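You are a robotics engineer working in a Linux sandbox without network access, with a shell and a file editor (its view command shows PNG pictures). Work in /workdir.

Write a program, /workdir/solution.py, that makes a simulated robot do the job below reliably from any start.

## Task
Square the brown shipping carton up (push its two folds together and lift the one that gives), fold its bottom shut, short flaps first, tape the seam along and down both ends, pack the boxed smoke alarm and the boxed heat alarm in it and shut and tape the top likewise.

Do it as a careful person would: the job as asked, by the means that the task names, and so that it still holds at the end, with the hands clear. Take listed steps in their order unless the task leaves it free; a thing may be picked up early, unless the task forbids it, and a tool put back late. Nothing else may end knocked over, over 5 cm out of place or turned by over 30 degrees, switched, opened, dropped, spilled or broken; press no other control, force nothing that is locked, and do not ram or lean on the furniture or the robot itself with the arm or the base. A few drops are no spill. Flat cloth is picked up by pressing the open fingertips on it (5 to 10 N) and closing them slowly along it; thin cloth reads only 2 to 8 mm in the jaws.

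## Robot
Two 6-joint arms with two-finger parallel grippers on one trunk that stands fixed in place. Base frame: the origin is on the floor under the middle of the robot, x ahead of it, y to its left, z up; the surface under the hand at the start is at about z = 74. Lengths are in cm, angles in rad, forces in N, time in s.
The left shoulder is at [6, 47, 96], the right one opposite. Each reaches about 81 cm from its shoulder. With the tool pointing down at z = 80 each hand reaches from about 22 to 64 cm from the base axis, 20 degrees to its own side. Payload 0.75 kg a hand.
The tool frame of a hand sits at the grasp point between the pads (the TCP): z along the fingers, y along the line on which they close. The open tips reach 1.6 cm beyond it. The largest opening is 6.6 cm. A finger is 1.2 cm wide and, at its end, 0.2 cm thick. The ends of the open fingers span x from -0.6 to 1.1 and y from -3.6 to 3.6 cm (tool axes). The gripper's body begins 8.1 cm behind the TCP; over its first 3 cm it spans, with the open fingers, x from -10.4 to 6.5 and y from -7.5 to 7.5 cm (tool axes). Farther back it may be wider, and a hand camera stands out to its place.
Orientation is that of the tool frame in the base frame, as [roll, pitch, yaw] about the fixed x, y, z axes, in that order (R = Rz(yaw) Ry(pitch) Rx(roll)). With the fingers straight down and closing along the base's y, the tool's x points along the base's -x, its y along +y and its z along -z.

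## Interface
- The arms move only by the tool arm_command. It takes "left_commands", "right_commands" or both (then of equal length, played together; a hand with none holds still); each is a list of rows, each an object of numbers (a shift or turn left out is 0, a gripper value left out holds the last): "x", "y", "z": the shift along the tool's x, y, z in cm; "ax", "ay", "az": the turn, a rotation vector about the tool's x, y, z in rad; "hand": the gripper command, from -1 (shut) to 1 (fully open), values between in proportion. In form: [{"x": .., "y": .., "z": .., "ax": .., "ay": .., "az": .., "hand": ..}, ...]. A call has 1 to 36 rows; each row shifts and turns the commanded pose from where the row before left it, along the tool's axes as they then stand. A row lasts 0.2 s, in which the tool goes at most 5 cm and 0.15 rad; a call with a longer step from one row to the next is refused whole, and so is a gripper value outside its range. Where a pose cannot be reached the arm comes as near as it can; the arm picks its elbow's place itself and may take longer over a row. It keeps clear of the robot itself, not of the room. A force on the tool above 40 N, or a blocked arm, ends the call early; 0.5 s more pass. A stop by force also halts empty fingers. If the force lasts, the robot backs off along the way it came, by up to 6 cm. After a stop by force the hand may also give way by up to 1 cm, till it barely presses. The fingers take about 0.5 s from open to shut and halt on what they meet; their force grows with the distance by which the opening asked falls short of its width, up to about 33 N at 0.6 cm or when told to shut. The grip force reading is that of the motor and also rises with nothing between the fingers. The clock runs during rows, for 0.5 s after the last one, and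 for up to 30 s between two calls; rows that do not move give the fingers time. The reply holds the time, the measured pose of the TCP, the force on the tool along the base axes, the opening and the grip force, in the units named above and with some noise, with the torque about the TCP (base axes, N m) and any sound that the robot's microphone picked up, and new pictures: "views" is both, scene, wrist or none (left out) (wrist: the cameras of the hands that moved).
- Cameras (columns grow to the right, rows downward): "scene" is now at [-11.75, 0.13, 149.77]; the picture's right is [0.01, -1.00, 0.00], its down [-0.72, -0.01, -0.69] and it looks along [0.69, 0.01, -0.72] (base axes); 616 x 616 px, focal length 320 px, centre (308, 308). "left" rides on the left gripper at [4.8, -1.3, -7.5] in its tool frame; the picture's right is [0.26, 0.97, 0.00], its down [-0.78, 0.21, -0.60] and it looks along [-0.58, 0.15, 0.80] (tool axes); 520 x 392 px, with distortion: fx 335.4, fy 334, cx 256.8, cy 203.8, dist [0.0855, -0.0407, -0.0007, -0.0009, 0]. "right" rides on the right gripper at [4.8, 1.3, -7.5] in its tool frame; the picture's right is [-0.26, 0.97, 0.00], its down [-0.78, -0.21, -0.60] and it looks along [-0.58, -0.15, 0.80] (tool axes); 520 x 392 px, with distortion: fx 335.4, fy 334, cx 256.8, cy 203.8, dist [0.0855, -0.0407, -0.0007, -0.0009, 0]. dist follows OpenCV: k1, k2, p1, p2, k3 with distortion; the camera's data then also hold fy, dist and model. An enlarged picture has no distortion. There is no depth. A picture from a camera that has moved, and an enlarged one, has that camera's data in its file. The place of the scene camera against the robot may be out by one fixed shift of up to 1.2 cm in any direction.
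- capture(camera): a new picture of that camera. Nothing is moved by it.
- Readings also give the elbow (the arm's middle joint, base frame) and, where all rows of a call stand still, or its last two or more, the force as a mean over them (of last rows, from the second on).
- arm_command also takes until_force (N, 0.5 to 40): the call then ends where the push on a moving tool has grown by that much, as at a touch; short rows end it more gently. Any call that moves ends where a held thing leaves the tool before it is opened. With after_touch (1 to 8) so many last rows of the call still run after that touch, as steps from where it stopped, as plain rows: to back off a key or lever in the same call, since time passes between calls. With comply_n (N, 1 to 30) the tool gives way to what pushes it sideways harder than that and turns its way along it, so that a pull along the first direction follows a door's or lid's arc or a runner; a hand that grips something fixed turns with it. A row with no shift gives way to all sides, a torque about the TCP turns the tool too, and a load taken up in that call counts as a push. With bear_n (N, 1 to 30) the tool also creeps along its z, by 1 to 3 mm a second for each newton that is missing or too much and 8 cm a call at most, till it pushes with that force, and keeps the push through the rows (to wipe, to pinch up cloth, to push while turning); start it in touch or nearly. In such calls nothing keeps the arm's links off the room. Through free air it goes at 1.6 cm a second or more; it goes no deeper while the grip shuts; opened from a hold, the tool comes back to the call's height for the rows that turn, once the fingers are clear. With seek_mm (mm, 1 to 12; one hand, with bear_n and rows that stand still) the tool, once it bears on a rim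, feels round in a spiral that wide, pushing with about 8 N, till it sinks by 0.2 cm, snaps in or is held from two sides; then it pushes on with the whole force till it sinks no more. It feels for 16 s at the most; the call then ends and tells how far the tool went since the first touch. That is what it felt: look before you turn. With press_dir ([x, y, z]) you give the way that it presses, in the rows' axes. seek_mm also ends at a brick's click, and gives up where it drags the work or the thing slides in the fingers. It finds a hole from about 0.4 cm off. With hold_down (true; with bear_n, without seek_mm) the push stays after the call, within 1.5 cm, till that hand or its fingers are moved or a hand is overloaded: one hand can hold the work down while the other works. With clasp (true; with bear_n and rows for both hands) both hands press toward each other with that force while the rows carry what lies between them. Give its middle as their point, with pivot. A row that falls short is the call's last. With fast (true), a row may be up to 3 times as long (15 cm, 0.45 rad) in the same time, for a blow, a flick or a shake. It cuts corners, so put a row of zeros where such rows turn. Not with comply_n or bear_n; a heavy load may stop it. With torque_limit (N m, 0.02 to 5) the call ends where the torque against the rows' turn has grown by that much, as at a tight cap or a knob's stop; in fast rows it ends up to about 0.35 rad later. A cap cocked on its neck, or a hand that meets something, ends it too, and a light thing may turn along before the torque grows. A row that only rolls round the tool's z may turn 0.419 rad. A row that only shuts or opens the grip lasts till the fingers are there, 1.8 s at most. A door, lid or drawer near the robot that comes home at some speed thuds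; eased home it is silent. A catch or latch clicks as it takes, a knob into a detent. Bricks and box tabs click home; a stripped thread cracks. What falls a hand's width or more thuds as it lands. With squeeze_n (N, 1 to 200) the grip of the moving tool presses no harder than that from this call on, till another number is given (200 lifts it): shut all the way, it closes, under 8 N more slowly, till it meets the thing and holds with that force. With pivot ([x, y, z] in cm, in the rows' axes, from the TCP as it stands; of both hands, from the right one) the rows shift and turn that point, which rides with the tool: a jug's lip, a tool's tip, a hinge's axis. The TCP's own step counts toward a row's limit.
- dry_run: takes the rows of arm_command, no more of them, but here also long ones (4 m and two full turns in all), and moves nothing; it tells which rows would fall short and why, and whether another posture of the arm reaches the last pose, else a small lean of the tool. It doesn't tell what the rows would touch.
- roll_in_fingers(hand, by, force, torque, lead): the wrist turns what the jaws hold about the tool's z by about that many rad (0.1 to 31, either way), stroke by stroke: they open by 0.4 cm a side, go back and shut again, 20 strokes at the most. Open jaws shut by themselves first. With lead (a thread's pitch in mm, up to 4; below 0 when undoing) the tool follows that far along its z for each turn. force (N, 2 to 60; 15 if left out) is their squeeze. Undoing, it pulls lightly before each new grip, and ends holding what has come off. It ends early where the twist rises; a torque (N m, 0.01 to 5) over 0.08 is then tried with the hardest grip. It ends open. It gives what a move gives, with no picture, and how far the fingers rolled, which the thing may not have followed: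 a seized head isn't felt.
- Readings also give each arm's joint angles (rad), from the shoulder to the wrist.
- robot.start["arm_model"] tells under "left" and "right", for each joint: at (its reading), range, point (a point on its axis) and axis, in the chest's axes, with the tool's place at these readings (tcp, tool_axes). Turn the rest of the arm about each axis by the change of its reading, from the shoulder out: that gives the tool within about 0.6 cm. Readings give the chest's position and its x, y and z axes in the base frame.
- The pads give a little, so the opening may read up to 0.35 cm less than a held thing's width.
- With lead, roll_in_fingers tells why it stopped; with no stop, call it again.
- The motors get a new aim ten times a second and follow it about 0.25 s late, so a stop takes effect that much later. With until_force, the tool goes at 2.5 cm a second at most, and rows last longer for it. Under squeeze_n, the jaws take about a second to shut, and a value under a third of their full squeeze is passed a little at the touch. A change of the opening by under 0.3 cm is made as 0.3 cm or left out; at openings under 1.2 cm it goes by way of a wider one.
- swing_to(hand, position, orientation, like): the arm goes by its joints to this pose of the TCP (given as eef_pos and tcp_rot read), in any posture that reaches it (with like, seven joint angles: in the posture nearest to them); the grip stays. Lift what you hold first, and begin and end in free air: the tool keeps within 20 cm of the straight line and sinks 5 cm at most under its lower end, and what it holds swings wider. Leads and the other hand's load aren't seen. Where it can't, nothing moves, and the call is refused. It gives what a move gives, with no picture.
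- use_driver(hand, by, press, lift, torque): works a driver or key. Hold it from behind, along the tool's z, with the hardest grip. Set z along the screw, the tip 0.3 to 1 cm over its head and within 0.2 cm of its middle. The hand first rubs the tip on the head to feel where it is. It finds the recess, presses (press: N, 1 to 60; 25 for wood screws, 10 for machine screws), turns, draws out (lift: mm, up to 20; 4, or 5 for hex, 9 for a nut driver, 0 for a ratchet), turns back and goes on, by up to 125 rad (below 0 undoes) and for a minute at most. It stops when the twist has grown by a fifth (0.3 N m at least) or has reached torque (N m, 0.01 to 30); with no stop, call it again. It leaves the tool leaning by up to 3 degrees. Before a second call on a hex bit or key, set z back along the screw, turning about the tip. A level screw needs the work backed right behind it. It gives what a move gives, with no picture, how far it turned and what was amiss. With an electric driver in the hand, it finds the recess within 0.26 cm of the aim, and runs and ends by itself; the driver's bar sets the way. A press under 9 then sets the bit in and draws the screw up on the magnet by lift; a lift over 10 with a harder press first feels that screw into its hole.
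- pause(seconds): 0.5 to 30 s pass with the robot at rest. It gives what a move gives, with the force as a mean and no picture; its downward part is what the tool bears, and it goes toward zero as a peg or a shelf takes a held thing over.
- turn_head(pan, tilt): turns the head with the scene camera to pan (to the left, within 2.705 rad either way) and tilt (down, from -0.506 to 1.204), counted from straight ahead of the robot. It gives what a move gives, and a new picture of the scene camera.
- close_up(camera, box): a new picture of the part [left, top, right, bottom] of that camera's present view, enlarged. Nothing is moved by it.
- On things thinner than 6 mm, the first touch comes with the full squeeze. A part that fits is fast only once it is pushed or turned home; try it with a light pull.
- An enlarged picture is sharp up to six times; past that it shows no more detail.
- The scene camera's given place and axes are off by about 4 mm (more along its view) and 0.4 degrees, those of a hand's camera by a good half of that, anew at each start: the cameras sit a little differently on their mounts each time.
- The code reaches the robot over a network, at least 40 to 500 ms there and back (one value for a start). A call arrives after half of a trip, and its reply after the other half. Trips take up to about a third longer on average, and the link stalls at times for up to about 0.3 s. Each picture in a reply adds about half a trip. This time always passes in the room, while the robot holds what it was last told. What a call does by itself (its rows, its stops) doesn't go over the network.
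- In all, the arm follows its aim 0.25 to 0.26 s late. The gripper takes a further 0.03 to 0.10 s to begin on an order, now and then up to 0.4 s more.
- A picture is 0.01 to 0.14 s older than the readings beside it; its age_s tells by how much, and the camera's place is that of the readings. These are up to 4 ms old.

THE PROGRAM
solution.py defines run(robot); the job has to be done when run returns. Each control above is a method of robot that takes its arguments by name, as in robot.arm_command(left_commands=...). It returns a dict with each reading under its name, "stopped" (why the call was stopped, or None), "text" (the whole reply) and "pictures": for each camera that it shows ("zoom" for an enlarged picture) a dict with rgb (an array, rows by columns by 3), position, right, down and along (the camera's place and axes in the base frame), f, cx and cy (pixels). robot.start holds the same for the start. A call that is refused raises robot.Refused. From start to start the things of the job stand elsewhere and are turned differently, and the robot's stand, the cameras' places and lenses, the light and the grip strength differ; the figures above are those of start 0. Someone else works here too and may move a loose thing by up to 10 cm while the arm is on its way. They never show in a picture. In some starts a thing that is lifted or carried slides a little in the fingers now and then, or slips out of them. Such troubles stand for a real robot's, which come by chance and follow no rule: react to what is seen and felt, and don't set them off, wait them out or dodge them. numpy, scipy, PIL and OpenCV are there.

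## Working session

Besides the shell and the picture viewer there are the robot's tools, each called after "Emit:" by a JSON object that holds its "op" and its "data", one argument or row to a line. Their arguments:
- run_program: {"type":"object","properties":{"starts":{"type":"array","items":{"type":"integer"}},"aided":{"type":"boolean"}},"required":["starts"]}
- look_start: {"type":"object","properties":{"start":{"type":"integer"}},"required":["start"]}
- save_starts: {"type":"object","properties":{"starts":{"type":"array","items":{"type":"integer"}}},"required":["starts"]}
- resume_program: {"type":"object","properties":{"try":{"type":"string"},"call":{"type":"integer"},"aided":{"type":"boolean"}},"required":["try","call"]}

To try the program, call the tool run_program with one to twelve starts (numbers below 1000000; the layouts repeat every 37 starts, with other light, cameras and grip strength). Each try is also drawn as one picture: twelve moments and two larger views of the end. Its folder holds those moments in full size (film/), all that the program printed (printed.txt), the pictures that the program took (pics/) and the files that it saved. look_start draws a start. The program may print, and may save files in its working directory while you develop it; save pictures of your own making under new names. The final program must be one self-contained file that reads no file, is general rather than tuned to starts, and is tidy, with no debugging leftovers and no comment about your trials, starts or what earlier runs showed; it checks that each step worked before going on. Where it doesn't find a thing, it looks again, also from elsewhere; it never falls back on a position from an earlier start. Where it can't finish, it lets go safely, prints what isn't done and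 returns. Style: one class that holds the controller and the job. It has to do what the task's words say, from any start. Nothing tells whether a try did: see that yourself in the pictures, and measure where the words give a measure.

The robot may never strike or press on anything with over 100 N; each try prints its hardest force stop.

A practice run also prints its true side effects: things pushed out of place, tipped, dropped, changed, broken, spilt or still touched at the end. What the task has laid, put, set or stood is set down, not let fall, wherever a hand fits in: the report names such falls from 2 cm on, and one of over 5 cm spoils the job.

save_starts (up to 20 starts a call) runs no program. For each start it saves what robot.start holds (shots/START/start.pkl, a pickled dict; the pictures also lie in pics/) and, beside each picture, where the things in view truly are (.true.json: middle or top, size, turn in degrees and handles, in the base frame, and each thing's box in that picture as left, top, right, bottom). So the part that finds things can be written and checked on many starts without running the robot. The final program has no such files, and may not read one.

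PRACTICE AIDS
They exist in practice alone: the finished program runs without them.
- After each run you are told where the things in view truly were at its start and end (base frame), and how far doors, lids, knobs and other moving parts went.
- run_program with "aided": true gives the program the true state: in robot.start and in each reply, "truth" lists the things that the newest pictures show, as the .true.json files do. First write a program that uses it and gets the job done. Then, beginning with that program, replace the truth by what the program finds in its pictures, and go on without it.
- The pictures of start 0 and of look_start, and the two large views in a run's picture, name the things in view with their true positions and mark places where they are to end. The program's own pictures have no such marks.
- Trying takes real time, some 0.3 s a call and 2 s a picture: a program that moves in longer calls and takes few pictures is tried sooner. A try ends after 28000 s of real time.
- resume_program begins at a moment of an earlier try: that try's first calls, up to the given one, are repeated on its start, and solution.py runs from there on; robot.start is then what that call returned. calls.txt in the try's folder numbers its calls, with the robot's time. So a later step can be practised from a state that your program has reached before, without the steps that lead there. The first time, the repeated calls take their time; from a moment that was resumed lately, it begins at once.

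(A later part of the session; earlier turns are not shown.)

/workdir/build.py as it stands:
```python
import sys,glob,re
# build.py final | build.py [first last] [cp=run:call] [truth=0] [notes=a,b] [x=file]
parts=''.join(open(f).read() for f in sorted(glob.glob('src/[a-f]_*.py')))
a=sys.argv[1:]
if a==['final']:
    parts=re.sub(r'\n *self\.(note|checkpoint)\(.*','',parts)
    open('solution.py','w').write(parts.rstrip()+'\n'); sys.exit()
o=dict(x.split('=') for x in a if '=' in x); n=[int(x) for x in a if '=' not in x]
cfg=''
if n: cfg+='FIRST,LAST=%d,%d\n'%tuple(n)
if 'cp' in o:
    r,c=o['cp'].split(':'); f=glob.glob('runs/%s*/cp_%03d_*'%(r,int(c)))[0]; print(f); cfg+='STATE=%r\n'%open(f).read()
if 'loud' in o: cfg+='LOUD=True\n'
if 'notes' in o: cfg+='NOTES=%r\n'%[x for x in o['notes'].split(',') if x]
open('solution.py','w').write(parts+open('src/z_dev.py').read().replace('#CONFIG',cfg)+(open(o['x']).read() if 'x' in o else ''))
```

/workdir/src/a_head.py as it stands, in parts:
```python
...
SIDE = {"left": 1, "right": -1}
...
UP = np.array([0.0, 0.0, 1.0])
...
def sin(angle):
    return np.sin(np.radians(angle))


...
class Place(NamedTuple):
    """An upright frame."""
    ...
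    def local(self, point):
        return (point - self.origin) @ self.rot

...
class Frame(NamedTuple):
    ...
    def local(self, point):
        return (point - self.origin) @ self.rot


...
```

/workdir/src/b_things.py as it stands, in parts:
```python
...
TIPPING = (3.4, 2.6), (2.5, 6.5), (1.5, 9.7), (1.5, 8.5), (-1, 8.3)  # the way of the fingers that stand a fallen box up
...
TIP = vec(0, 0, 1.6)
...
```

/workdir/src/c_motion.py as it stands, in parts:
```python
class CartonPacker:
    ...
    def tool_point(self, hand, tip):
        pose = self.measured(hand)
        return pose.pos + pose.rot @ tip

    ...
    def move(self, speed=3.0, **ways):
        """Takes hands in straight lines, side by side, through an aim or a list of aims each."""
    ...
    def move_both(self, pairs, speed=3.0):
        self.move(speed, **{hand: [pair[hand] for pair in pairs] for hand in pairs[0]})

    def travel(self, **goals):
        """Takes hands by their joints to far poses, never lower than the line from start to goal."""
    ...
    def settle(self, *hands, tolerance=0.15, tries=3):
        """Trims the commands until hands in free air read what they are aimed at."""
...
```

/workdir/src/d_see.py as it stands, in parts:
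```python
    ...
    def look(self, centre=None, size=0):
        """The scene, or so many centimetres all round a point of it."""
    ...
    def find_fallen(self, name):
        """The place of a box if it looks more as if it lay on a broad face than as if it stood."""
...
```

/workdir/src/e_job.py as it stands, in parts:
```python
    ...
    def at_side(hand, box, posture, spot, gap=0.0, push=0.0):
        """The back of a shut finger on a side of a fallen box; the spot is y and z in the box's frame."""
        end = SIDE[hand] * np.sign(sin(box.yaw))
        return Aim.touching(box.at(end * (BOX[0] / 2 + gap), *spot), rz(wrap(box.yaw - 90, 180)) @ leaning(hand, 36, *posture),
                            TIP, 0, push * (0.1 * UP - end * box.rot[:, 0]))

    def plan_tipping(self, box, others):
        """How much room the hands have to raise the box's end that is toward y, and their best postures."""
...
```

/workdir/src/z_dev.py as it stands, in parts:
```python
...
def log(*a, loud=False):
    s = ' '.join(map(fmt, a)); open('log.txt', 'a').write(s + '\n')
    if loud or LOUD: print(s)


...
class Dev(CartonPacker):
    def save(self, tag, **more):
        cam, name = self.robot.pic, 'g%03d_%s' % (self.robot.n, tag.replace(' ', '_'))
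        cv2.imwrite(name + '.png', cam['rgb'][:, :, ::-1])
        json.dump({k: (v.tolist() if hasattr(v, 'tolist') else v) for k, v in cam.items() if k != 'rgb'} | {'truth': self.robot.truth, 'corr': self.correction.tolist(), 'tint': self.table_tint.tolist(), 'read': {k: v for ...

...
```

Emit:
{"op": "run_program", "data": {
  "starts": [25,28,29,30,31],
  "aided": true
}}

```text
start 25: the program ran to its end; ended at 161 s after 181 calls; force stops 0; side effects: none; picture: runs/115_start25/film.png
truly, at the start (base frame, cm): brown shipping carton middle [34.1, -13.3, 74.2], turned -92.0 degrees; boxed smoke alarm middle [30.5, 14.9, 79.2], turned 122.0 degrees; brown shipping carton inside top [28.4, -13.1, 82.8], turned -92.0 degrees; boxed heat alarm middle [49.0, 9.8, 79.2], turned 40.0 degrees; brown shipping carton left wall middle [34.3, -9.8, 74.9], turned to 2.0 degrees (shut 90.0, open 0.0); brown shipping carton front top flap middle [44.8, -13.7, 74.2], turned to 0.0 degrees (shut 90.0, open 0.0); brown shipping carton left top flap middle [44.5, -10.2, 74.9], turned to 0.0 degrees (shut 90.0, open 0.0); brown shipping carton back wall middle [33.5, -30.3, 75.2], turned to 178.0 degrees (shut 90.0, open 0.0); brown shipping carton back top flap middle [44.2, -30.7, 75.2], turned to 0.0 degrees (shut 90.0, open 0.0); brown shipping carton left bottom flap middle [24.0, -9.4, 74.9], turned to 0.0 degrees (shut 90.0, open 0.0); brown shipping carton front bottom flap middle [23.5, -12.9, 74.2], turned to 0.0 degrees (shut 90.0, open 0.0); brown shipping carton back bottom flap middle [22.9, -29.9, 75.2], turned to 0.0 degrees (shut 90.0, open 0.0); carton leaflet middle [75.5, -16.6, 87.3], turned -85.0 degrees; red tape gun middle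 [42.4, -53.8, 76.9], turned 5.0 degrees
truly, at the end (base frame, cm): brown shipping carton middle [34.1, -13.3, 74.2], turned -92.0 degrees; boxed smoke alarm middle [28.0, 14.3, 79.2], turned 129.0 degrees; brown shipping carton inside top [28.4, -13.1, 82.8], turned -92.0 degrees; boxed heat alarm middle [36.4, 16.4, 76.6], turned 39.0 degrees; brown shipping carton back wall middle [33.5, -30.3, 75.2], turned to 178.0 degrees (shut 90.0, open 0.0); brown shipping carton back bottom flap middle [22.9, -29.9, 75.2], turned to 0.0 degrees (shut 90.0, open 0.0); brown shipping carton right top flap middle [43.6, -34.2, 74.5], turned to -0.0 degrees (shut 90.0, open 0.0); red tape gun middle [42.4, -53.8, 76.9], turned 5.0 degrees; brown shipping carton back top flap middle [44.2, -30.7, 75.2], turned to 0.0 degrees (shut 90.0, open 0.0)
truly, parts that move: brown shipping carton left wall turns from 90 (shut) to 0 (open) degrees: 2 at the start, 2 to 2 on the way, 2 at the end; brown shipping carton front top flap turns from 90 (shut) to 0 (open) degrees: 0 at the start, 0 to 0 on the way, 0 at the end; brown shipping carton left top flap turns from 90 (shut) to 0 (open) degrees: 0 at the start, 0 to 0 on the way, 0 at the end; brown shipping carton back wall turns from 90 (shut) to 0 (open) degrees: 178 at the start, 178 to 178 on the way, 178 at the end; brown shipping carton back top flap turns from 90 (shut) to 0 (open) degrees: 0 at the start, 0 to 0 on the way, 0 at the end; brown shipping carton left bottom flap turns from 90 (shut) to 0 (open) degrees: 0 at the start, 0 to 0 on the way, 0 at the end; brown shipping carton front bottom flap turns from 90 (shut) to 0 (open) degrees: 0 at the start, 0 to 0 on the way, 0 at the end; brown shipping carton back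 bottom flap turns from 90 (shut) to 0 (open) degrees: 0 at the start, 0 to 0 on the way, 0 at the end
toppled heat alarm [43.7, 16.2, 76.6] 39.00 90
41 fallen heat alarm (43.8 16.5 74.0|39) 0.38 -0.08  
59 fallen heat alarm (36.4 16.6 74.0|40) -0.04 -0.19  
76 retry park_boxes the heat alarm was not found  |  wall - B - - - 0 T - - - 0
80 fallen heat alarm (36.4 16.6 74.0|40) -0.04 -0.19  
97 retry park_boxes the heat alarm was not found  |  wall - B - - - 0 T - - - 0
101 fallen heat alarm (36.4 16.7 74.0|40) -0.04 -0.19  
118 retry park_boxes the heat alarm was not found  |  wall - B - - - 0 T - - - 0
122 fallen heat alarm (36.4 16.6 74.0|40) -0.04 -0.19  
139 retry park_boxes the heat alarm was not found  |  wall - B - - - 0 T - - - 0
143 fallen heat alarm (36.4 16.6 74.0|39) -0.04 -0.19  
160 retry park_boxes the heat alarm was not found  |  wall - B - - - 0 T - - - 0
164 fallen heat alarm (36.4 16.6 74.0|39) -0.04 -0.19  
FAILED Trouble('the heat alarm was not found') ['custom:1714', 'persist:716', 'park_boxes:971', 'find_box:825', 'find:811']
181 failed  |  wall - B - - - 0 T - - - 0

start 28: the program ran to its end; ended at 261 s after 174 calls; force stops 0; side effects: none; picture: runs/115_start28/film.png
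truly, at the start (base frame, cm): brown shipping carton middle [38.1, -9.1, 74.2], turned -94.0 degrees; boxed smoke alarm middle [32.9, 25.1, 79.2], turned -140.0 degrees; brown shipping carton inside top [32.4, -8.7, 82.8], turned -94.0 degrees; boxed heat alarm middle [43.8, 10.5, 79.2], turned -11.0 degrees; brown shipping carton left wall middle [38.3, -5.6, 74.9], turned to 2.0 degrees (shut 90.0, open 0.0); brown shipping carton left bottom flap middle [28.1, -4.9, 74.9], turned to 0.0 degrees (shut 90.0, open 0.0); brown shipping carton front bottom flap middle [27.5, -8.4, 74.2], turned to 0.0 degrees (shut 90.0, open 0.0); brown shipping carton back wall middle [37.0, -26.1, 75.2], turned to 178.0 degrees (shut 90.0, open 0.0); brown shipping carton left top flap middle [48.6, -6.3, 74.9], turned to 0.0 degrees (shut 90.0, open 0.0); brown shipping carton back bottom flap middle [26.4, -25.3, 75.2], turned to 0.0 degrees (shut 90.0, open 0.0); brown shipping carton front top flap middle [48.7, -9.8, 74.2], turned to 0.0 degrees (shut 90.0, open 0.0); brown shipping carton back top flap middle [47.6, -26.8, 75.2], turned to 0.0 degrees (shut 90.0, open 0.0); carton leaflet middle [70.3, -2.2, 87.3], turned -74.0 degrees
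truly, at the end (base frame, cm): brown shipping carton middle [38.1, -9.1, 74.2], turned -94.0 degrees; boxed smoke alarm middle [36.4, 17.9, 76.6], turned -141.0 degrees; boxed heat alarm middle [45.5, 9.3, 79.2], turned -12.0 degrees; brown shipping carton left bottom flap middle [28.1, -4.9, 74.9], turned to 0.0 degrees (shut 90.0, open 0.0); brown shipping carton left wall middle [38.3, -5.6, 74.9], turned to 2.0 degrees (shut 90.0, open 0.0); brown shipping carton front bottom flap middle [27.5, -8.4, 74.2], turned to 0.0 degrees (shut 90.0, open 0.0); brown shipping carton left top flap middle [48.6, -6.3, 74.9], turned to 0.0 degrees (shut 90.0, open 0.0); brown shipping carton front top flap middle [48.7, -9.8, 74.2], turned to 0.0 degrees (shut 90.0, open 0.0); carton leaflet middle [70.3, -2.2, 87.3], turned -74.0 degrees; brown shipping carton back bottom flap middle [26.4, -25.3, 75.2], turned to 0.0 degrees (shut 90.0, open 0.0); brown shipping carton back wall middle [37.0, -26.1, 75.2], turned to 178.0 degrees (shut 90.0, open 0.0); brown shipping carton right bottom flap middle [26.5, -28.9, 74.5], turned to -0.0 degrees (shut 90.0, open 0.0); brown shipping carton back top flap middle [47.6, -26.8, 75.2], turned to 0.0 degrees (shut 90.0, open 0.0)
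truly, parts that move: brown shipping carton left wall turns from 90 (shut) to 0 (open) degrees: 2 at the start, 2 to 2 on the way, 2 at the end; brown shipping carton left bottom flap turns from 90 (shut) to 0 (open) degrees: 0 at the start, 0 to 0 on the way, 0 at the end; brown shipping carton front bottom flap turns from 90 (shut) to 0 (open) degrees: 0 at the start, 0 to 0 on the way, 0 at the end; brown shipping carton back wall turns from 90 (shut) to 0 (open) degrees: 178 at the start, 178 to 178 on the way, 178 at the end; brown shipping carton left top flap turns from 90 (shut) to 0 (open) degrees: 0 at the start, 0 to 0 on the way, 0 at the end; brown shipping carton back bottom flap turns from 90 (shut) to 0 (open) degrees: 0 at the start, 0 to 0 on the way, 0 at the end; brown shipping carton front top flap turns from 90 (shut) to 0 (open) degrees: 0 at the start, 0 to 0 on the way, 0 at the end; brown shipping carton back top flap turns from 90 (shut) to 0 (open) degrees: 0 at the start, 0 to 0 on the way, 0 at the end
toppled smoke alarm [37.7, 19.3, 76.6] -143.00 90
41 fallen smoke alarm (37.9 19.5 74.0|217) 0.69 0.18  
57 fallen smoke alarm (37.4 20.7 74.0|218) 0.69 0.04  
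75 fallen smoke alarm (36.6 18.2 74.0|219) 0.69 0.04  
  TEXT 80 right hand out of reach, approached as far as the arm can: row 1 (row 1: the arm would meet the robot's body; 
81 retry park_boxes a pose was out of reach  |  [38.3 -5.6 74.9] [ 37.  -26.1  75.2] wall 2 B 0 -0 0 0 T 0 - 0 0
93 fallen smoke alarm (36.6 18.1 74.0|218) 0.69 0.04  
  TEXT 98 right hand out of reach, approached as far as the arm can: row 1 (row 1: the arm would meet the robot's body; 
99 retry park_boxes a pose was out of reach  |  [38.3 -5.6 74.9] [ 37.  -26.1  75.2] wall 2 B 0 -0 0 0 T 0 - 0 0
111 fallen smoke alarm (36.6 18.1 74.0|219) 0.69 0.04  
  TEXT 118 right hand out of reach, approached as far as the arm can: row 1 (row 1: the arm would meet the robot's body; 
119 retry park_boxes a pose was out of reach  |  [38.3 -5.6 74.9] [ 37.  -26.1  75.2] wall 2 B 0 -0 0 0 T 0 - 0 0
131 fallen smoke alarm (36.6 18.1 74.0|219) 0.69 0.04  
  TEXT 136 right hand out of reach, approached as far as the arm can: row 1 (row 1: the arm would meet the robot's body; 
137 retry park_boxes a pose was out of reach  |  [38.3 -5.6 74.9] [ 37.  -26.1  75.2] wall 2 B 0 -0 0 0 T 0 - 0 0
149 fallen smoke alarm (36.6 18.1 74.0|219) 0.69 0.04  
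  TEXT 154 right hand out of reach, approached as far as the arm can: row 1 (row 1: the arm would meet the robot's body; 
155 retry park_boxes a pose was out of reach  |  [38.3 -5.6 74.9] [ 37.  -26.1  75.2] wall 2 B 0 -0 0 0 T 0 - 0 0
167 fallen smoke alarm (36.6 18.1 74.0|219) 0.69 0.04  
  TEXT 173 right hand out of reach, approached as far as the arm can: row 1 (row 1: the arm would meet the robot's body; 
FAILED Trouble('a pose was out of reach') ['custom:1714', 'persist:716', 'park_boxes:969', 'pick_up_fallen:950', 'tip_up:937', 'clasp:660', 'settle:591', 'play:527', 'after_stop:538']
174 failed  |  [38.3 -5.6 74.9] [ 37.  -26.1  75.2] wall 2 B 0 -0 0 0 T 0 - 0 0

start 29: the program ran to its end; ended at 48 s after 34 calls; force stops 0; side effects: none; picture: runs/115_start29/film.png
truly, at the start (base frame, cm): brown shipping carton middle [48.2, -25.0, 74.2], turned -99.0 degrees; boxed smoke alarm middle [38.9, -0.7, 79.2], turned -50.0 degrees; brown shipping carton inside top [42.6, -24.1, 82.8], turned -99.0 degrees; boxed heat alarm middle [51.5, -4.8, 79.2], turned 87.0 degrees; brown shipping carton back wall middle [45.4, -41.8, 75.2], turned to 178.0 degrees (shut 90.0, open 0.0); brown shipping carton back bottom flap middle [34.9, -40.0, 75.2], turned to 0.0 degrees (shut 90.0, open 0.0); brown shipping carton left bottom flap middle [38.7, -19.9, 74.9], turned to 0.0 degrees (shut 90.0, open 0.0); brown shipping carton back top flap middle [55.9, -43.5, 75.2], turned to 0.0 degrees (shut 90.0, open 0.0); brown shipping carton front bottom flap middle [37.7, -23.3, 74.2], turned to 0.0 degrees (shut 90.0, open 0.0); brown shipping carton left wall middle [48.8, -21.5, 74.9], turned to 2.0 degrees (shut 90.0, open 0.0); brown shipping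 carton front top flap middle [58.7, -26.7, 74.2], turned to 0.0 degrees (shut 90.0, open 0.0); brown shipping carton left top flap middle [58.9, -23.2, 74.9], turned to 0.0 degrees (shut 90.0, open 0.0); red tape gun middle [47.4, -63.8, 76.9], turned 5.0 degrees; carton leaflet middle [78.5, -39.4, 87.3], turned -90.0 degrees
truly, at the end (base frame, cm): brown shipping carton middle [48.2, -25.0, 74.2], turned -99.0 degrees; boxed smoke alarm middle [38.9, -0.7, 79.2], turned -50.0 degrees; brown shipping carton inside top [42.6, -24.1, 82.8], turned -99.0 degrees; boxed heat alarm middle [51.5, -4.8, 79.2], turned 87.0 degrees; brown shipping carton left bottom flap middle [38.7, -19.9, 74.9], turned to 0.0 degrees (shut 90.0, open 0.0); brown shipping carton left wall middle [48.8, -21.5, 74.9], turned to 2.0 degrees (shut 90.0, open 0.0); brown shipping carton front bottom flap middle [37.7, -23.3, 74.2], turned to 0.0 degrees (shut 90.0, open 0.0); brown shipping carton left top flap middle [58.9, -23.2, 74.9], turned to 0.0 degrees (shut 90.0, open 0.0); brown shipping carton front top flap middle [58.7, -26.7, 74.2], turned to 0.0 degrees (shut 90.0, open 0.0); brown shipping carton back bottom flap middle [34.9, -40.0, 75.2], turned to 0.0 degrees (shut 90.0, open 0.0); brown shipping carton right bottom flap middle [34.7, -43.5, 74.5], turned to -0.0 degrees (shut 90.0, open 0.0); brown shipping carton back wall middle [45.4, -41.8, 75.2], turned to 178.0 degrees (shut 90.0, open 0.0); brown shipping carton back top flap middle [55.9, -43.5, 75.2], turned to 0.0 degrees (shut 90.0, open 0.0)
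truly, parts that move: brown shipping carton back wall turns from 90 (shut) to 0 (open) degrees: 178 at the start, 178 to 178 on the way, 178 at the end; brown shipping carton back bottom flap turns from 90 (shut) to 0 (open) degrees: 0 at the start, 0 to 0 on the way, 0 at the end; brown shipping carton left bottom flap turns from 90 (shut) to 0 (open) degrees: 0 at the start, 0 to 0 on the way, 0 at the end; brown shipping carton back top flap turns from 90 (shut) to 0 (open) degrees: 0 at the start, 0 to 0 on the way, 0 at the end; brown shipping carton front bottom flap turns from 90 (shut) to 0 (open) degrees: 0 at the start, 0 to 0 on the way, 0 at the end; brown shipping carton left wall turns from 90 (shut) to 0 (open) degrees: 2 at the start, 2 to 2 on the way, 2 at the end; brown shipping carton front top flap turns from 90 (shut) to 0 (open) degrees: 0 at the start, 0 to 0 on the way, 0 at the end; brown shipping carton left top flap turns from 90 (shut) to 0 (open) degrees: 0 at the start, 0 to 0 on the way, 0 at the end
FAILED Trouble('the left hand cannot reach [52. -4. 87.]') ['custom:1710', 'move:561', 'play:513', 'command_for:498']
34 failed  |  [ 48.8 -21.5  74.9] [ 45.4 -41.8  75.2] wall 2 B 0 -0 0 0 T 0 - 0 0

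start 30: the program ran to its end; ended at 193 s after 146 calls; force stops 0; side effects: sh smoke is still touched; sh heat is still touched; picture: runs/115_start30/film.png
truly, at the start (base frame, cm): brown shipping carton middle [37.5, -16.9, 74.2], turned -100.0 degrees; boxed smoke alarm middle [32.8, 5.4, 79.2], turned 35.0 degrees; brown shipping carton inside top [31.9, -15.9, 82.8], turned -100.0 degrees; boxed heat alarm middle [43.5, 8.8, 79.2], turned 91.0 degrees; brown shipping carton back wall middle [34.6, -33.7, 75.2], turned to 178.0 degrees (shut 90.0, open 0.0); brown shipping carton back bottom flap middle [24.1, -31.8, 75.2], turned to 0.0 degrees (shut 90.0, open 0.0); brown shipping carton left wall middle [38.1, -13.5, 74.9], turned to 2.0 degrees (shut 90.0, open 0.0); brown shipping carton front bottom flap middle [27.0, -15.1, 74.2], turned to 0.0 degrees (shut 90.0, open 0.0); brown shipping carton back top flap middle [45.0, -35.5, 75.2], turned to 0.0 degrees (shut 90.0, open 0.0); brown shipping carton left bottom flap middle [28.0, -11.7, 74.9], turned to 0.0 degrees (shut 90.0, open 0.0); brown shipping carton front top flap middle [48.0, -18.8, 74.2], turned to 0.0 degrees (shut 90.0, open 0.0); brown shipping carton left top flap middle [48.2, -15.2, 74.9], turned to 0.0 degrees (shut 90.0, open 0.0); carton leaflet middle [67.8, -17.9, 87.3], turned -94.0 degrees; red tape gun middle [42.4, -58.8, 76.9], turned 5.0 degrees
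truly, at the end (base frame, cm): brown shipping carton middle [37.5, -16.9, 74.2], turned -100.0 degrees; boxed smoke alarm middle [-5.6, -2.5, 88.5], turned -90.0 degrees; brown shipping carton inside top [31.9, -15.9, 82.8], turned -100.0 degrees; boxed heat alarm middle [7.5, -3.4, 88.5], turned 91.0 degrees; brown shipping carton back wall middle [34.6, -33.7, 75.2], turned to 178.0 degrees (shut 90.0, open 0.0); brown shipping carton back bottom flap middle [24.1, -31.8, 75.2], turned to 0.0 degrees (shut 90.0, open 0.0); brown shipping carton back top flap middle [45.0, -35.5, 75.2], turned to 0.0 degrees (shut 90.0, open 0.0); red tape gun middle [42.4, -58.8, 76.9], turned 5.0 degrees
truly, parts that move: brown shipping carton back wall turns from 90 (shut) to 0 (open) degrees: 178 at the start, 178 to 178 on the way, 178 at the end; brown shipping carton back bottom flap turns from 90 (shut) to 0 (open) degrees: 0 at the start, 0 to 0 on the way, 0 at the end; brown shipping carton left wall turns from 90 (shut) to 0 (open) degrees: 2 at the start, 2 to 2 on the way, 2 at the end; brown shipping carton front bottom flap turns from 90 (shut) to 0 (open) degrees: 0 at the start, 0 to 0 on the way, 0 at the end; brown shipping carton back top flap turns from 90 (shut) to 0 (open) degrees: 0 at the start, 0 to 0 on the way, 0 at the end; brown shipping carton left bottom flap turns from 90 (shut) to 0 (open) degrees: 0 at the start, 0 to 0 on the way, 0 at the end; brown shipping carton front top flap turns from 90 (shut) to 0 (open) degrees: 0 at the start, 0 to 0 on the way, 0 at the end; brown shipping carton left top flap turns from 90 (shut) to 0 (open) degrees: 0 at the start, 0 to 0 on the way, 0 at the end
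toppled heat alarm [51.5, 8.9, 76.6] 92.00 90
41 fallen heat alarm (51.1 9.4 74.0|272) 0.82 0.27  
56 fallen heat alarm (50.5 9.3 74.0|275) 0.81 0.42  
71 fallen heat alarm (52.3 9.4 74.0|280) 0.84 0.50  
89 fallen heat alarm (36.6 9.8 74.0|287) 0.29 -0.08  
103 fallen heat alarm (45.1 11.8 74.0|106) -0.16 0.71  
146 end  |  wall - B - - - 0 T - - - 0

start 31: the program ran to its end; ended at 169 s after 116 calls; force stops 0; side effects: sh smoke is still touched; sh heat is still touched; picture: runs/115_start31/film.png
truly, at the start (base frame, cm): brown shipping carton middle [39.0, -5.5, 74.2], turned -90.0 degrees; boxed smoke alarm middle [32.1, 23.0, 79.2], turned -50.0 degrees; brown shipping carton inside top [33.3, -5.5, 82.8], turned -90.0 degrees; boxed heat alarm middle [49.2, 20.3, 79.2], turned 155.0 degrees; brown shipping carton left wall middle [39.0, -2.0, 74.9], turned to 2.0 degrees (shut 90.0, open 0.0); brown shipping carton left bottom flap middle [28.8, -2.0, 74.9], turned to 0.0 degrees (shut 90.0, open 0.0); brown shipping carton front bottom flap middle [28.4, -5.5, 74.2], turned to 0.0 degrees (shut 90.0, open 0.0); brown shipping carton back wall middle [39.0, -22.5, 75.2], turned to 178.0 degrees (shut 90.0, open 0.0); brown shipping carton back bottom flap middle [28.4, -22.5, 75.2], turned to 0.0 degrees (shut 90.0, open 0.0); brown shipping carton left top flap middle [49.2, -2.0, 74.9], turned to 0.0 degrees (shut 90.0, open 0.0); brown shipping carton front top flap middle [49.6, -5.5, 74.2], turned to 0.0 degrees (shut 90.0, open 0.0); brown shipping carton back top flap middle [49.6, -22.5, 75.2], turned to 0.0 degrees (shut 90.0, open 0.0)
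truly, at the end (base frame, cm): brown shipping carton middle [39.0, -5.5, 74.2], turned -90.0 degrees; boxed smoke alarm middle [-5.4, -3.0, 88.5], turned -87.0 degrees; brown shipping carton inside top [33.3, -5.5, 82.8], turned -90.0 degrees; boxed heat alarm middle [7.7, -3.3, 88.5], turned 110.0 degrees; red tape gun middle [42.4, -48.8, 76.9], turned 5.0 degrees; brown shipping carton right bottom flap middle [28.8, -26.0, 74.5], turned to -0.0 degrees (shut 90.0, open 0.0); brown shipping carton back bottom flap middle [28.4, -22.5, 75.2], turned to 0.0 degrees (shut 90.0, open 0.0); brown shipping carton right wall middle [39.0, -26.0, 74.5], turned to 2.0 degrees (shut 90.0, open 0.0); brown shipping carton back wall middle [39.0, -22.5, 75.2], turned to 178.0 degrees (shut 90.0, open 0.0); brown shipping carton right top flap middle [49.2, -26.0, 74.5], turned to -0.0 degrees (shut 90.0, open 0.0); brown shipping carton back top flap middle [49.6, -22.5, 75.2], turned to 0.0 degrees (shut 90.0, open 0.0)
truly, parts that move: brown shipping carton left wall turns from 90 (shut) to 0 (open) degrees: 2 at the start, 2 to 2 on the way, 2 at the end; brown shipping carton left bottom flap turns from 90 (shut) to 0 (open) degrees: 0 at the start, 0 to 0 on the way, 0 at the end; brown shipping carton front bottom flap turns from 90 (shut) to 0 (open) degrees: 0 at the start, 0 to 0 on the way, 0 at the end; brown shipping carton back wall turns from 90 (shut) to 0 (open) degrees: 178 at the start, 178 to 178 on the way, 178 at the end; brown shipping carton back bottom flap turns from 90 (shut) to 0 (open) degrees: 0 at the start, 0 to 0 on the way, 0 at the end; brown shipping carton left top flap turns from 90 (shut) to 0 (open) degrees: 0 at the start, 0 to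 0.9 on the way, 0.3 at the end; brown shipping carton front top flap turns from 90 (shut) to 0 (open) degrees: 0 at the start, 0 to 0 on the way, 0 at the end; brown shipping carton back top flap turns from 90 (shut) to 0 (open) degrees: 0 at the start, 0 to 0 on the way, 0 at the end
toppled heat alarm [44.3, 12.0, 77.0] 154.00 87
41 fallen heat alarm (44.0 11.7 74.0|154) 0.54 0.05  
57 fallen heat alarm (42.9 13.2 74.0|149) 0.56 0.25  
72 fallen heat alarm (47.8 18.0 74.0|102) -0.28 0.58  
116 end  |  wall - B - -0 - 0 T - - - 0
```

```bash
cd /workdir && grep -h "q tipping" runs/115_start{28,30,31}/log.txt | cut -c1-100 | head -24; ls runs/115_start30/cp* runs/115_start28/cp*; cat > x.py <<'EOF'
def custom(job):
    name = job.astray
    box = job.find_fallen(name)
    def show(tag):
        job.look(box.origin + 4 * UP, 16); job.save(tag)
        t = job.robot.T.get('boxed ' + name, {})
        log(tag, t.get('centre'), t.get('tilt'), t.get('yaw'), *[frame.local(job.tool_point(h, TIP)) for h in SIDE], *[job.reply[h + '_force'] for h in SIDE], loud=True)
    for quarter in (0, 90, -90, 180):
        frame = Place(box.origin, box.yaw + quarter)
        room, postures = job.plan_tipping(frame, [])
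        if room > 0.12 and abs(sin(frame.yaw)) > 0.6: break
    log(quarter, room, postures, loud=True)
    b = lambda *a: {h: job.at_side(h, frame, postures[h], *a) for h in SIDE}
    job.travel(**b((3.4, 18), 5)); job.move(2.0, **b((3.4, 2.6), 3)); job.settle(*SIDE); show('near')
    job.move_both([b((3.4, 2.6)), b((3.4, 2.6), 0, 12)], 1.2); show('sq')
    for spot in ((3.1, 4),) + TIPPING[1:]:
        job.move(1.2, **b(spot, 0, 12)); show('up')
    job.move_both([b(spot), b(spot, 3)], 1.0); show('off')
EOF
python3 build.py cp=115_start30:37 notes=x x=x.py
```

```text
43 q tipping 0 0.19 {'left': (-115, -20), 'right': (115, 10)}  
59 q tipping 0 0.11 {'left': (115, -20), 'right': (-115, 20)}  
59 q tipping 90 -0.56 {'left': (-115, 20), 'right': (-115, 20)}  
59 q tipping -90 -0.56 {'left': (-115, 20), 'right': (-115, -20)}  
59 q tipping 180 0.09 {'left': (-115, -20), 'right': (115, 20)}  
77 q tipping 0 0.22 {'left': (-115, -20), 'right': (115, 0)}  
95 q tipping 0 0.23 {'left': (-115, -20), 'right': (115, 0)}  
113 q tipping 0 0.23 {'left': (-115, -20), 'right': (115, 0)}  
133 q tipping 0 0.23 {'left': (-115, -20), 'right': (115, 0)}  
151 q tipping 0 0.23 {'left': (-115, -20), 'right': (115, 0)}  
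169 q tipping 0 0.23 {'left': (-115, -20), 'right': (115, 0)}  
43 q tipping 0 0.09 {'left': (-115, -10), 'right': (-115, -20)}  
43 q tipping 90 -0.20 {'left': (-115, 0), 'right': (-115, -20)}  
43 q tipping -90 -0.38 {'left': (-115, 0), 'right': (-115, 20)}  
43 q tipping 180 0.26 {'left': (-115, 0), 'right': (-115, -20)}  
58 q tipping 0 0.08 {'left': (-115, -10), 'right': (-115, -20)}  
58 q tipping 90 -0.20 {'left': (-115, 0), 'right': (-115, -20)}  
58 q tipping -90 -0.23 {'left': (-115, 0), 'right': (115, 20)}  
58 q tipping 180 0.28 {'left': (-115, 0), 'right': (-115, -20)}  
73 q tipping 0 -0.18 {'left': (-115, -10), 'right': (-115, 0)}  
73 q tipping 90 -0.24 {'left': (-115, 0), 'right': (-115, -20)}  
73 q tipping -90 -0.18 {'left': (-115, 0), 'right': (115, 20)}  
73 q tipping 180 0.03 {'left': (-115, 0), 'right': (-115, -20)}  
91 q tipping 0 0.18 {'left': (-115, 20), 'right': (-115, -10)}  
runs/115_start28/cp_037_toppled.b64
runs/115_start30/cp_037_toppled.b64
runs/115_start30/cp_037_toppled.b64
```

```bash
cd /workdir && wc -l src/*.py && cat x.py
```

```text
  215 src/a_head.py
   35 src/b_things.py
  191 src/b_vision.py
  275 src/c_motion.py
  141 src/d_see.py
  721 src/e_job.py
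  122 src/z_dev.py
 1700 total
def custom(job):
    name = job.astray
    box = job.find_fallen(name)
    def show(tag):
        job.look(box.origin + 4 * UP, 16); job.save(tag)
        t = job.robot.T.get('boxed ' + name, {})
        log(tag, t.get('centre'), t.get('tilt'), t.get('yaw'), *[frame.local(job.tool_point(h, TIP)) for h in SIDE], *[job.reply[h + '_force'] for h in SIDE], loud=True)
    for quarter in (0, 90, -90, 180):
        frame = Place(box.origin, box.yaw + quarter)
        room, postures = job.plan_tipping(frame, [])
        if room > 0.12 and abs(sin(frame.yaw)) > 0.6: break
    log(quarter, room, postures, loud=True)
    b = lambda *a: {h: job.at_side(h, frame, postures[h], *a) for h in SIDE}
    job.travel(**b((3.4, 18), 5)); job.move(2.0, **b((3.4, 2.6), 3)); job.settle(*SIDE); show('near')
    job.move_both([b((3.4, 2.6)), b((3.4, 2.6), 0, 12)], 1.2); show('sq')
    for spot in ((3.1, 4),) + TIPPING[1:]:
        job.move(1.2, **b(spot, 0, 12)); show('up')
    job.move_both([b(spot), b(spot, 3)], 1.0); show('off')
```

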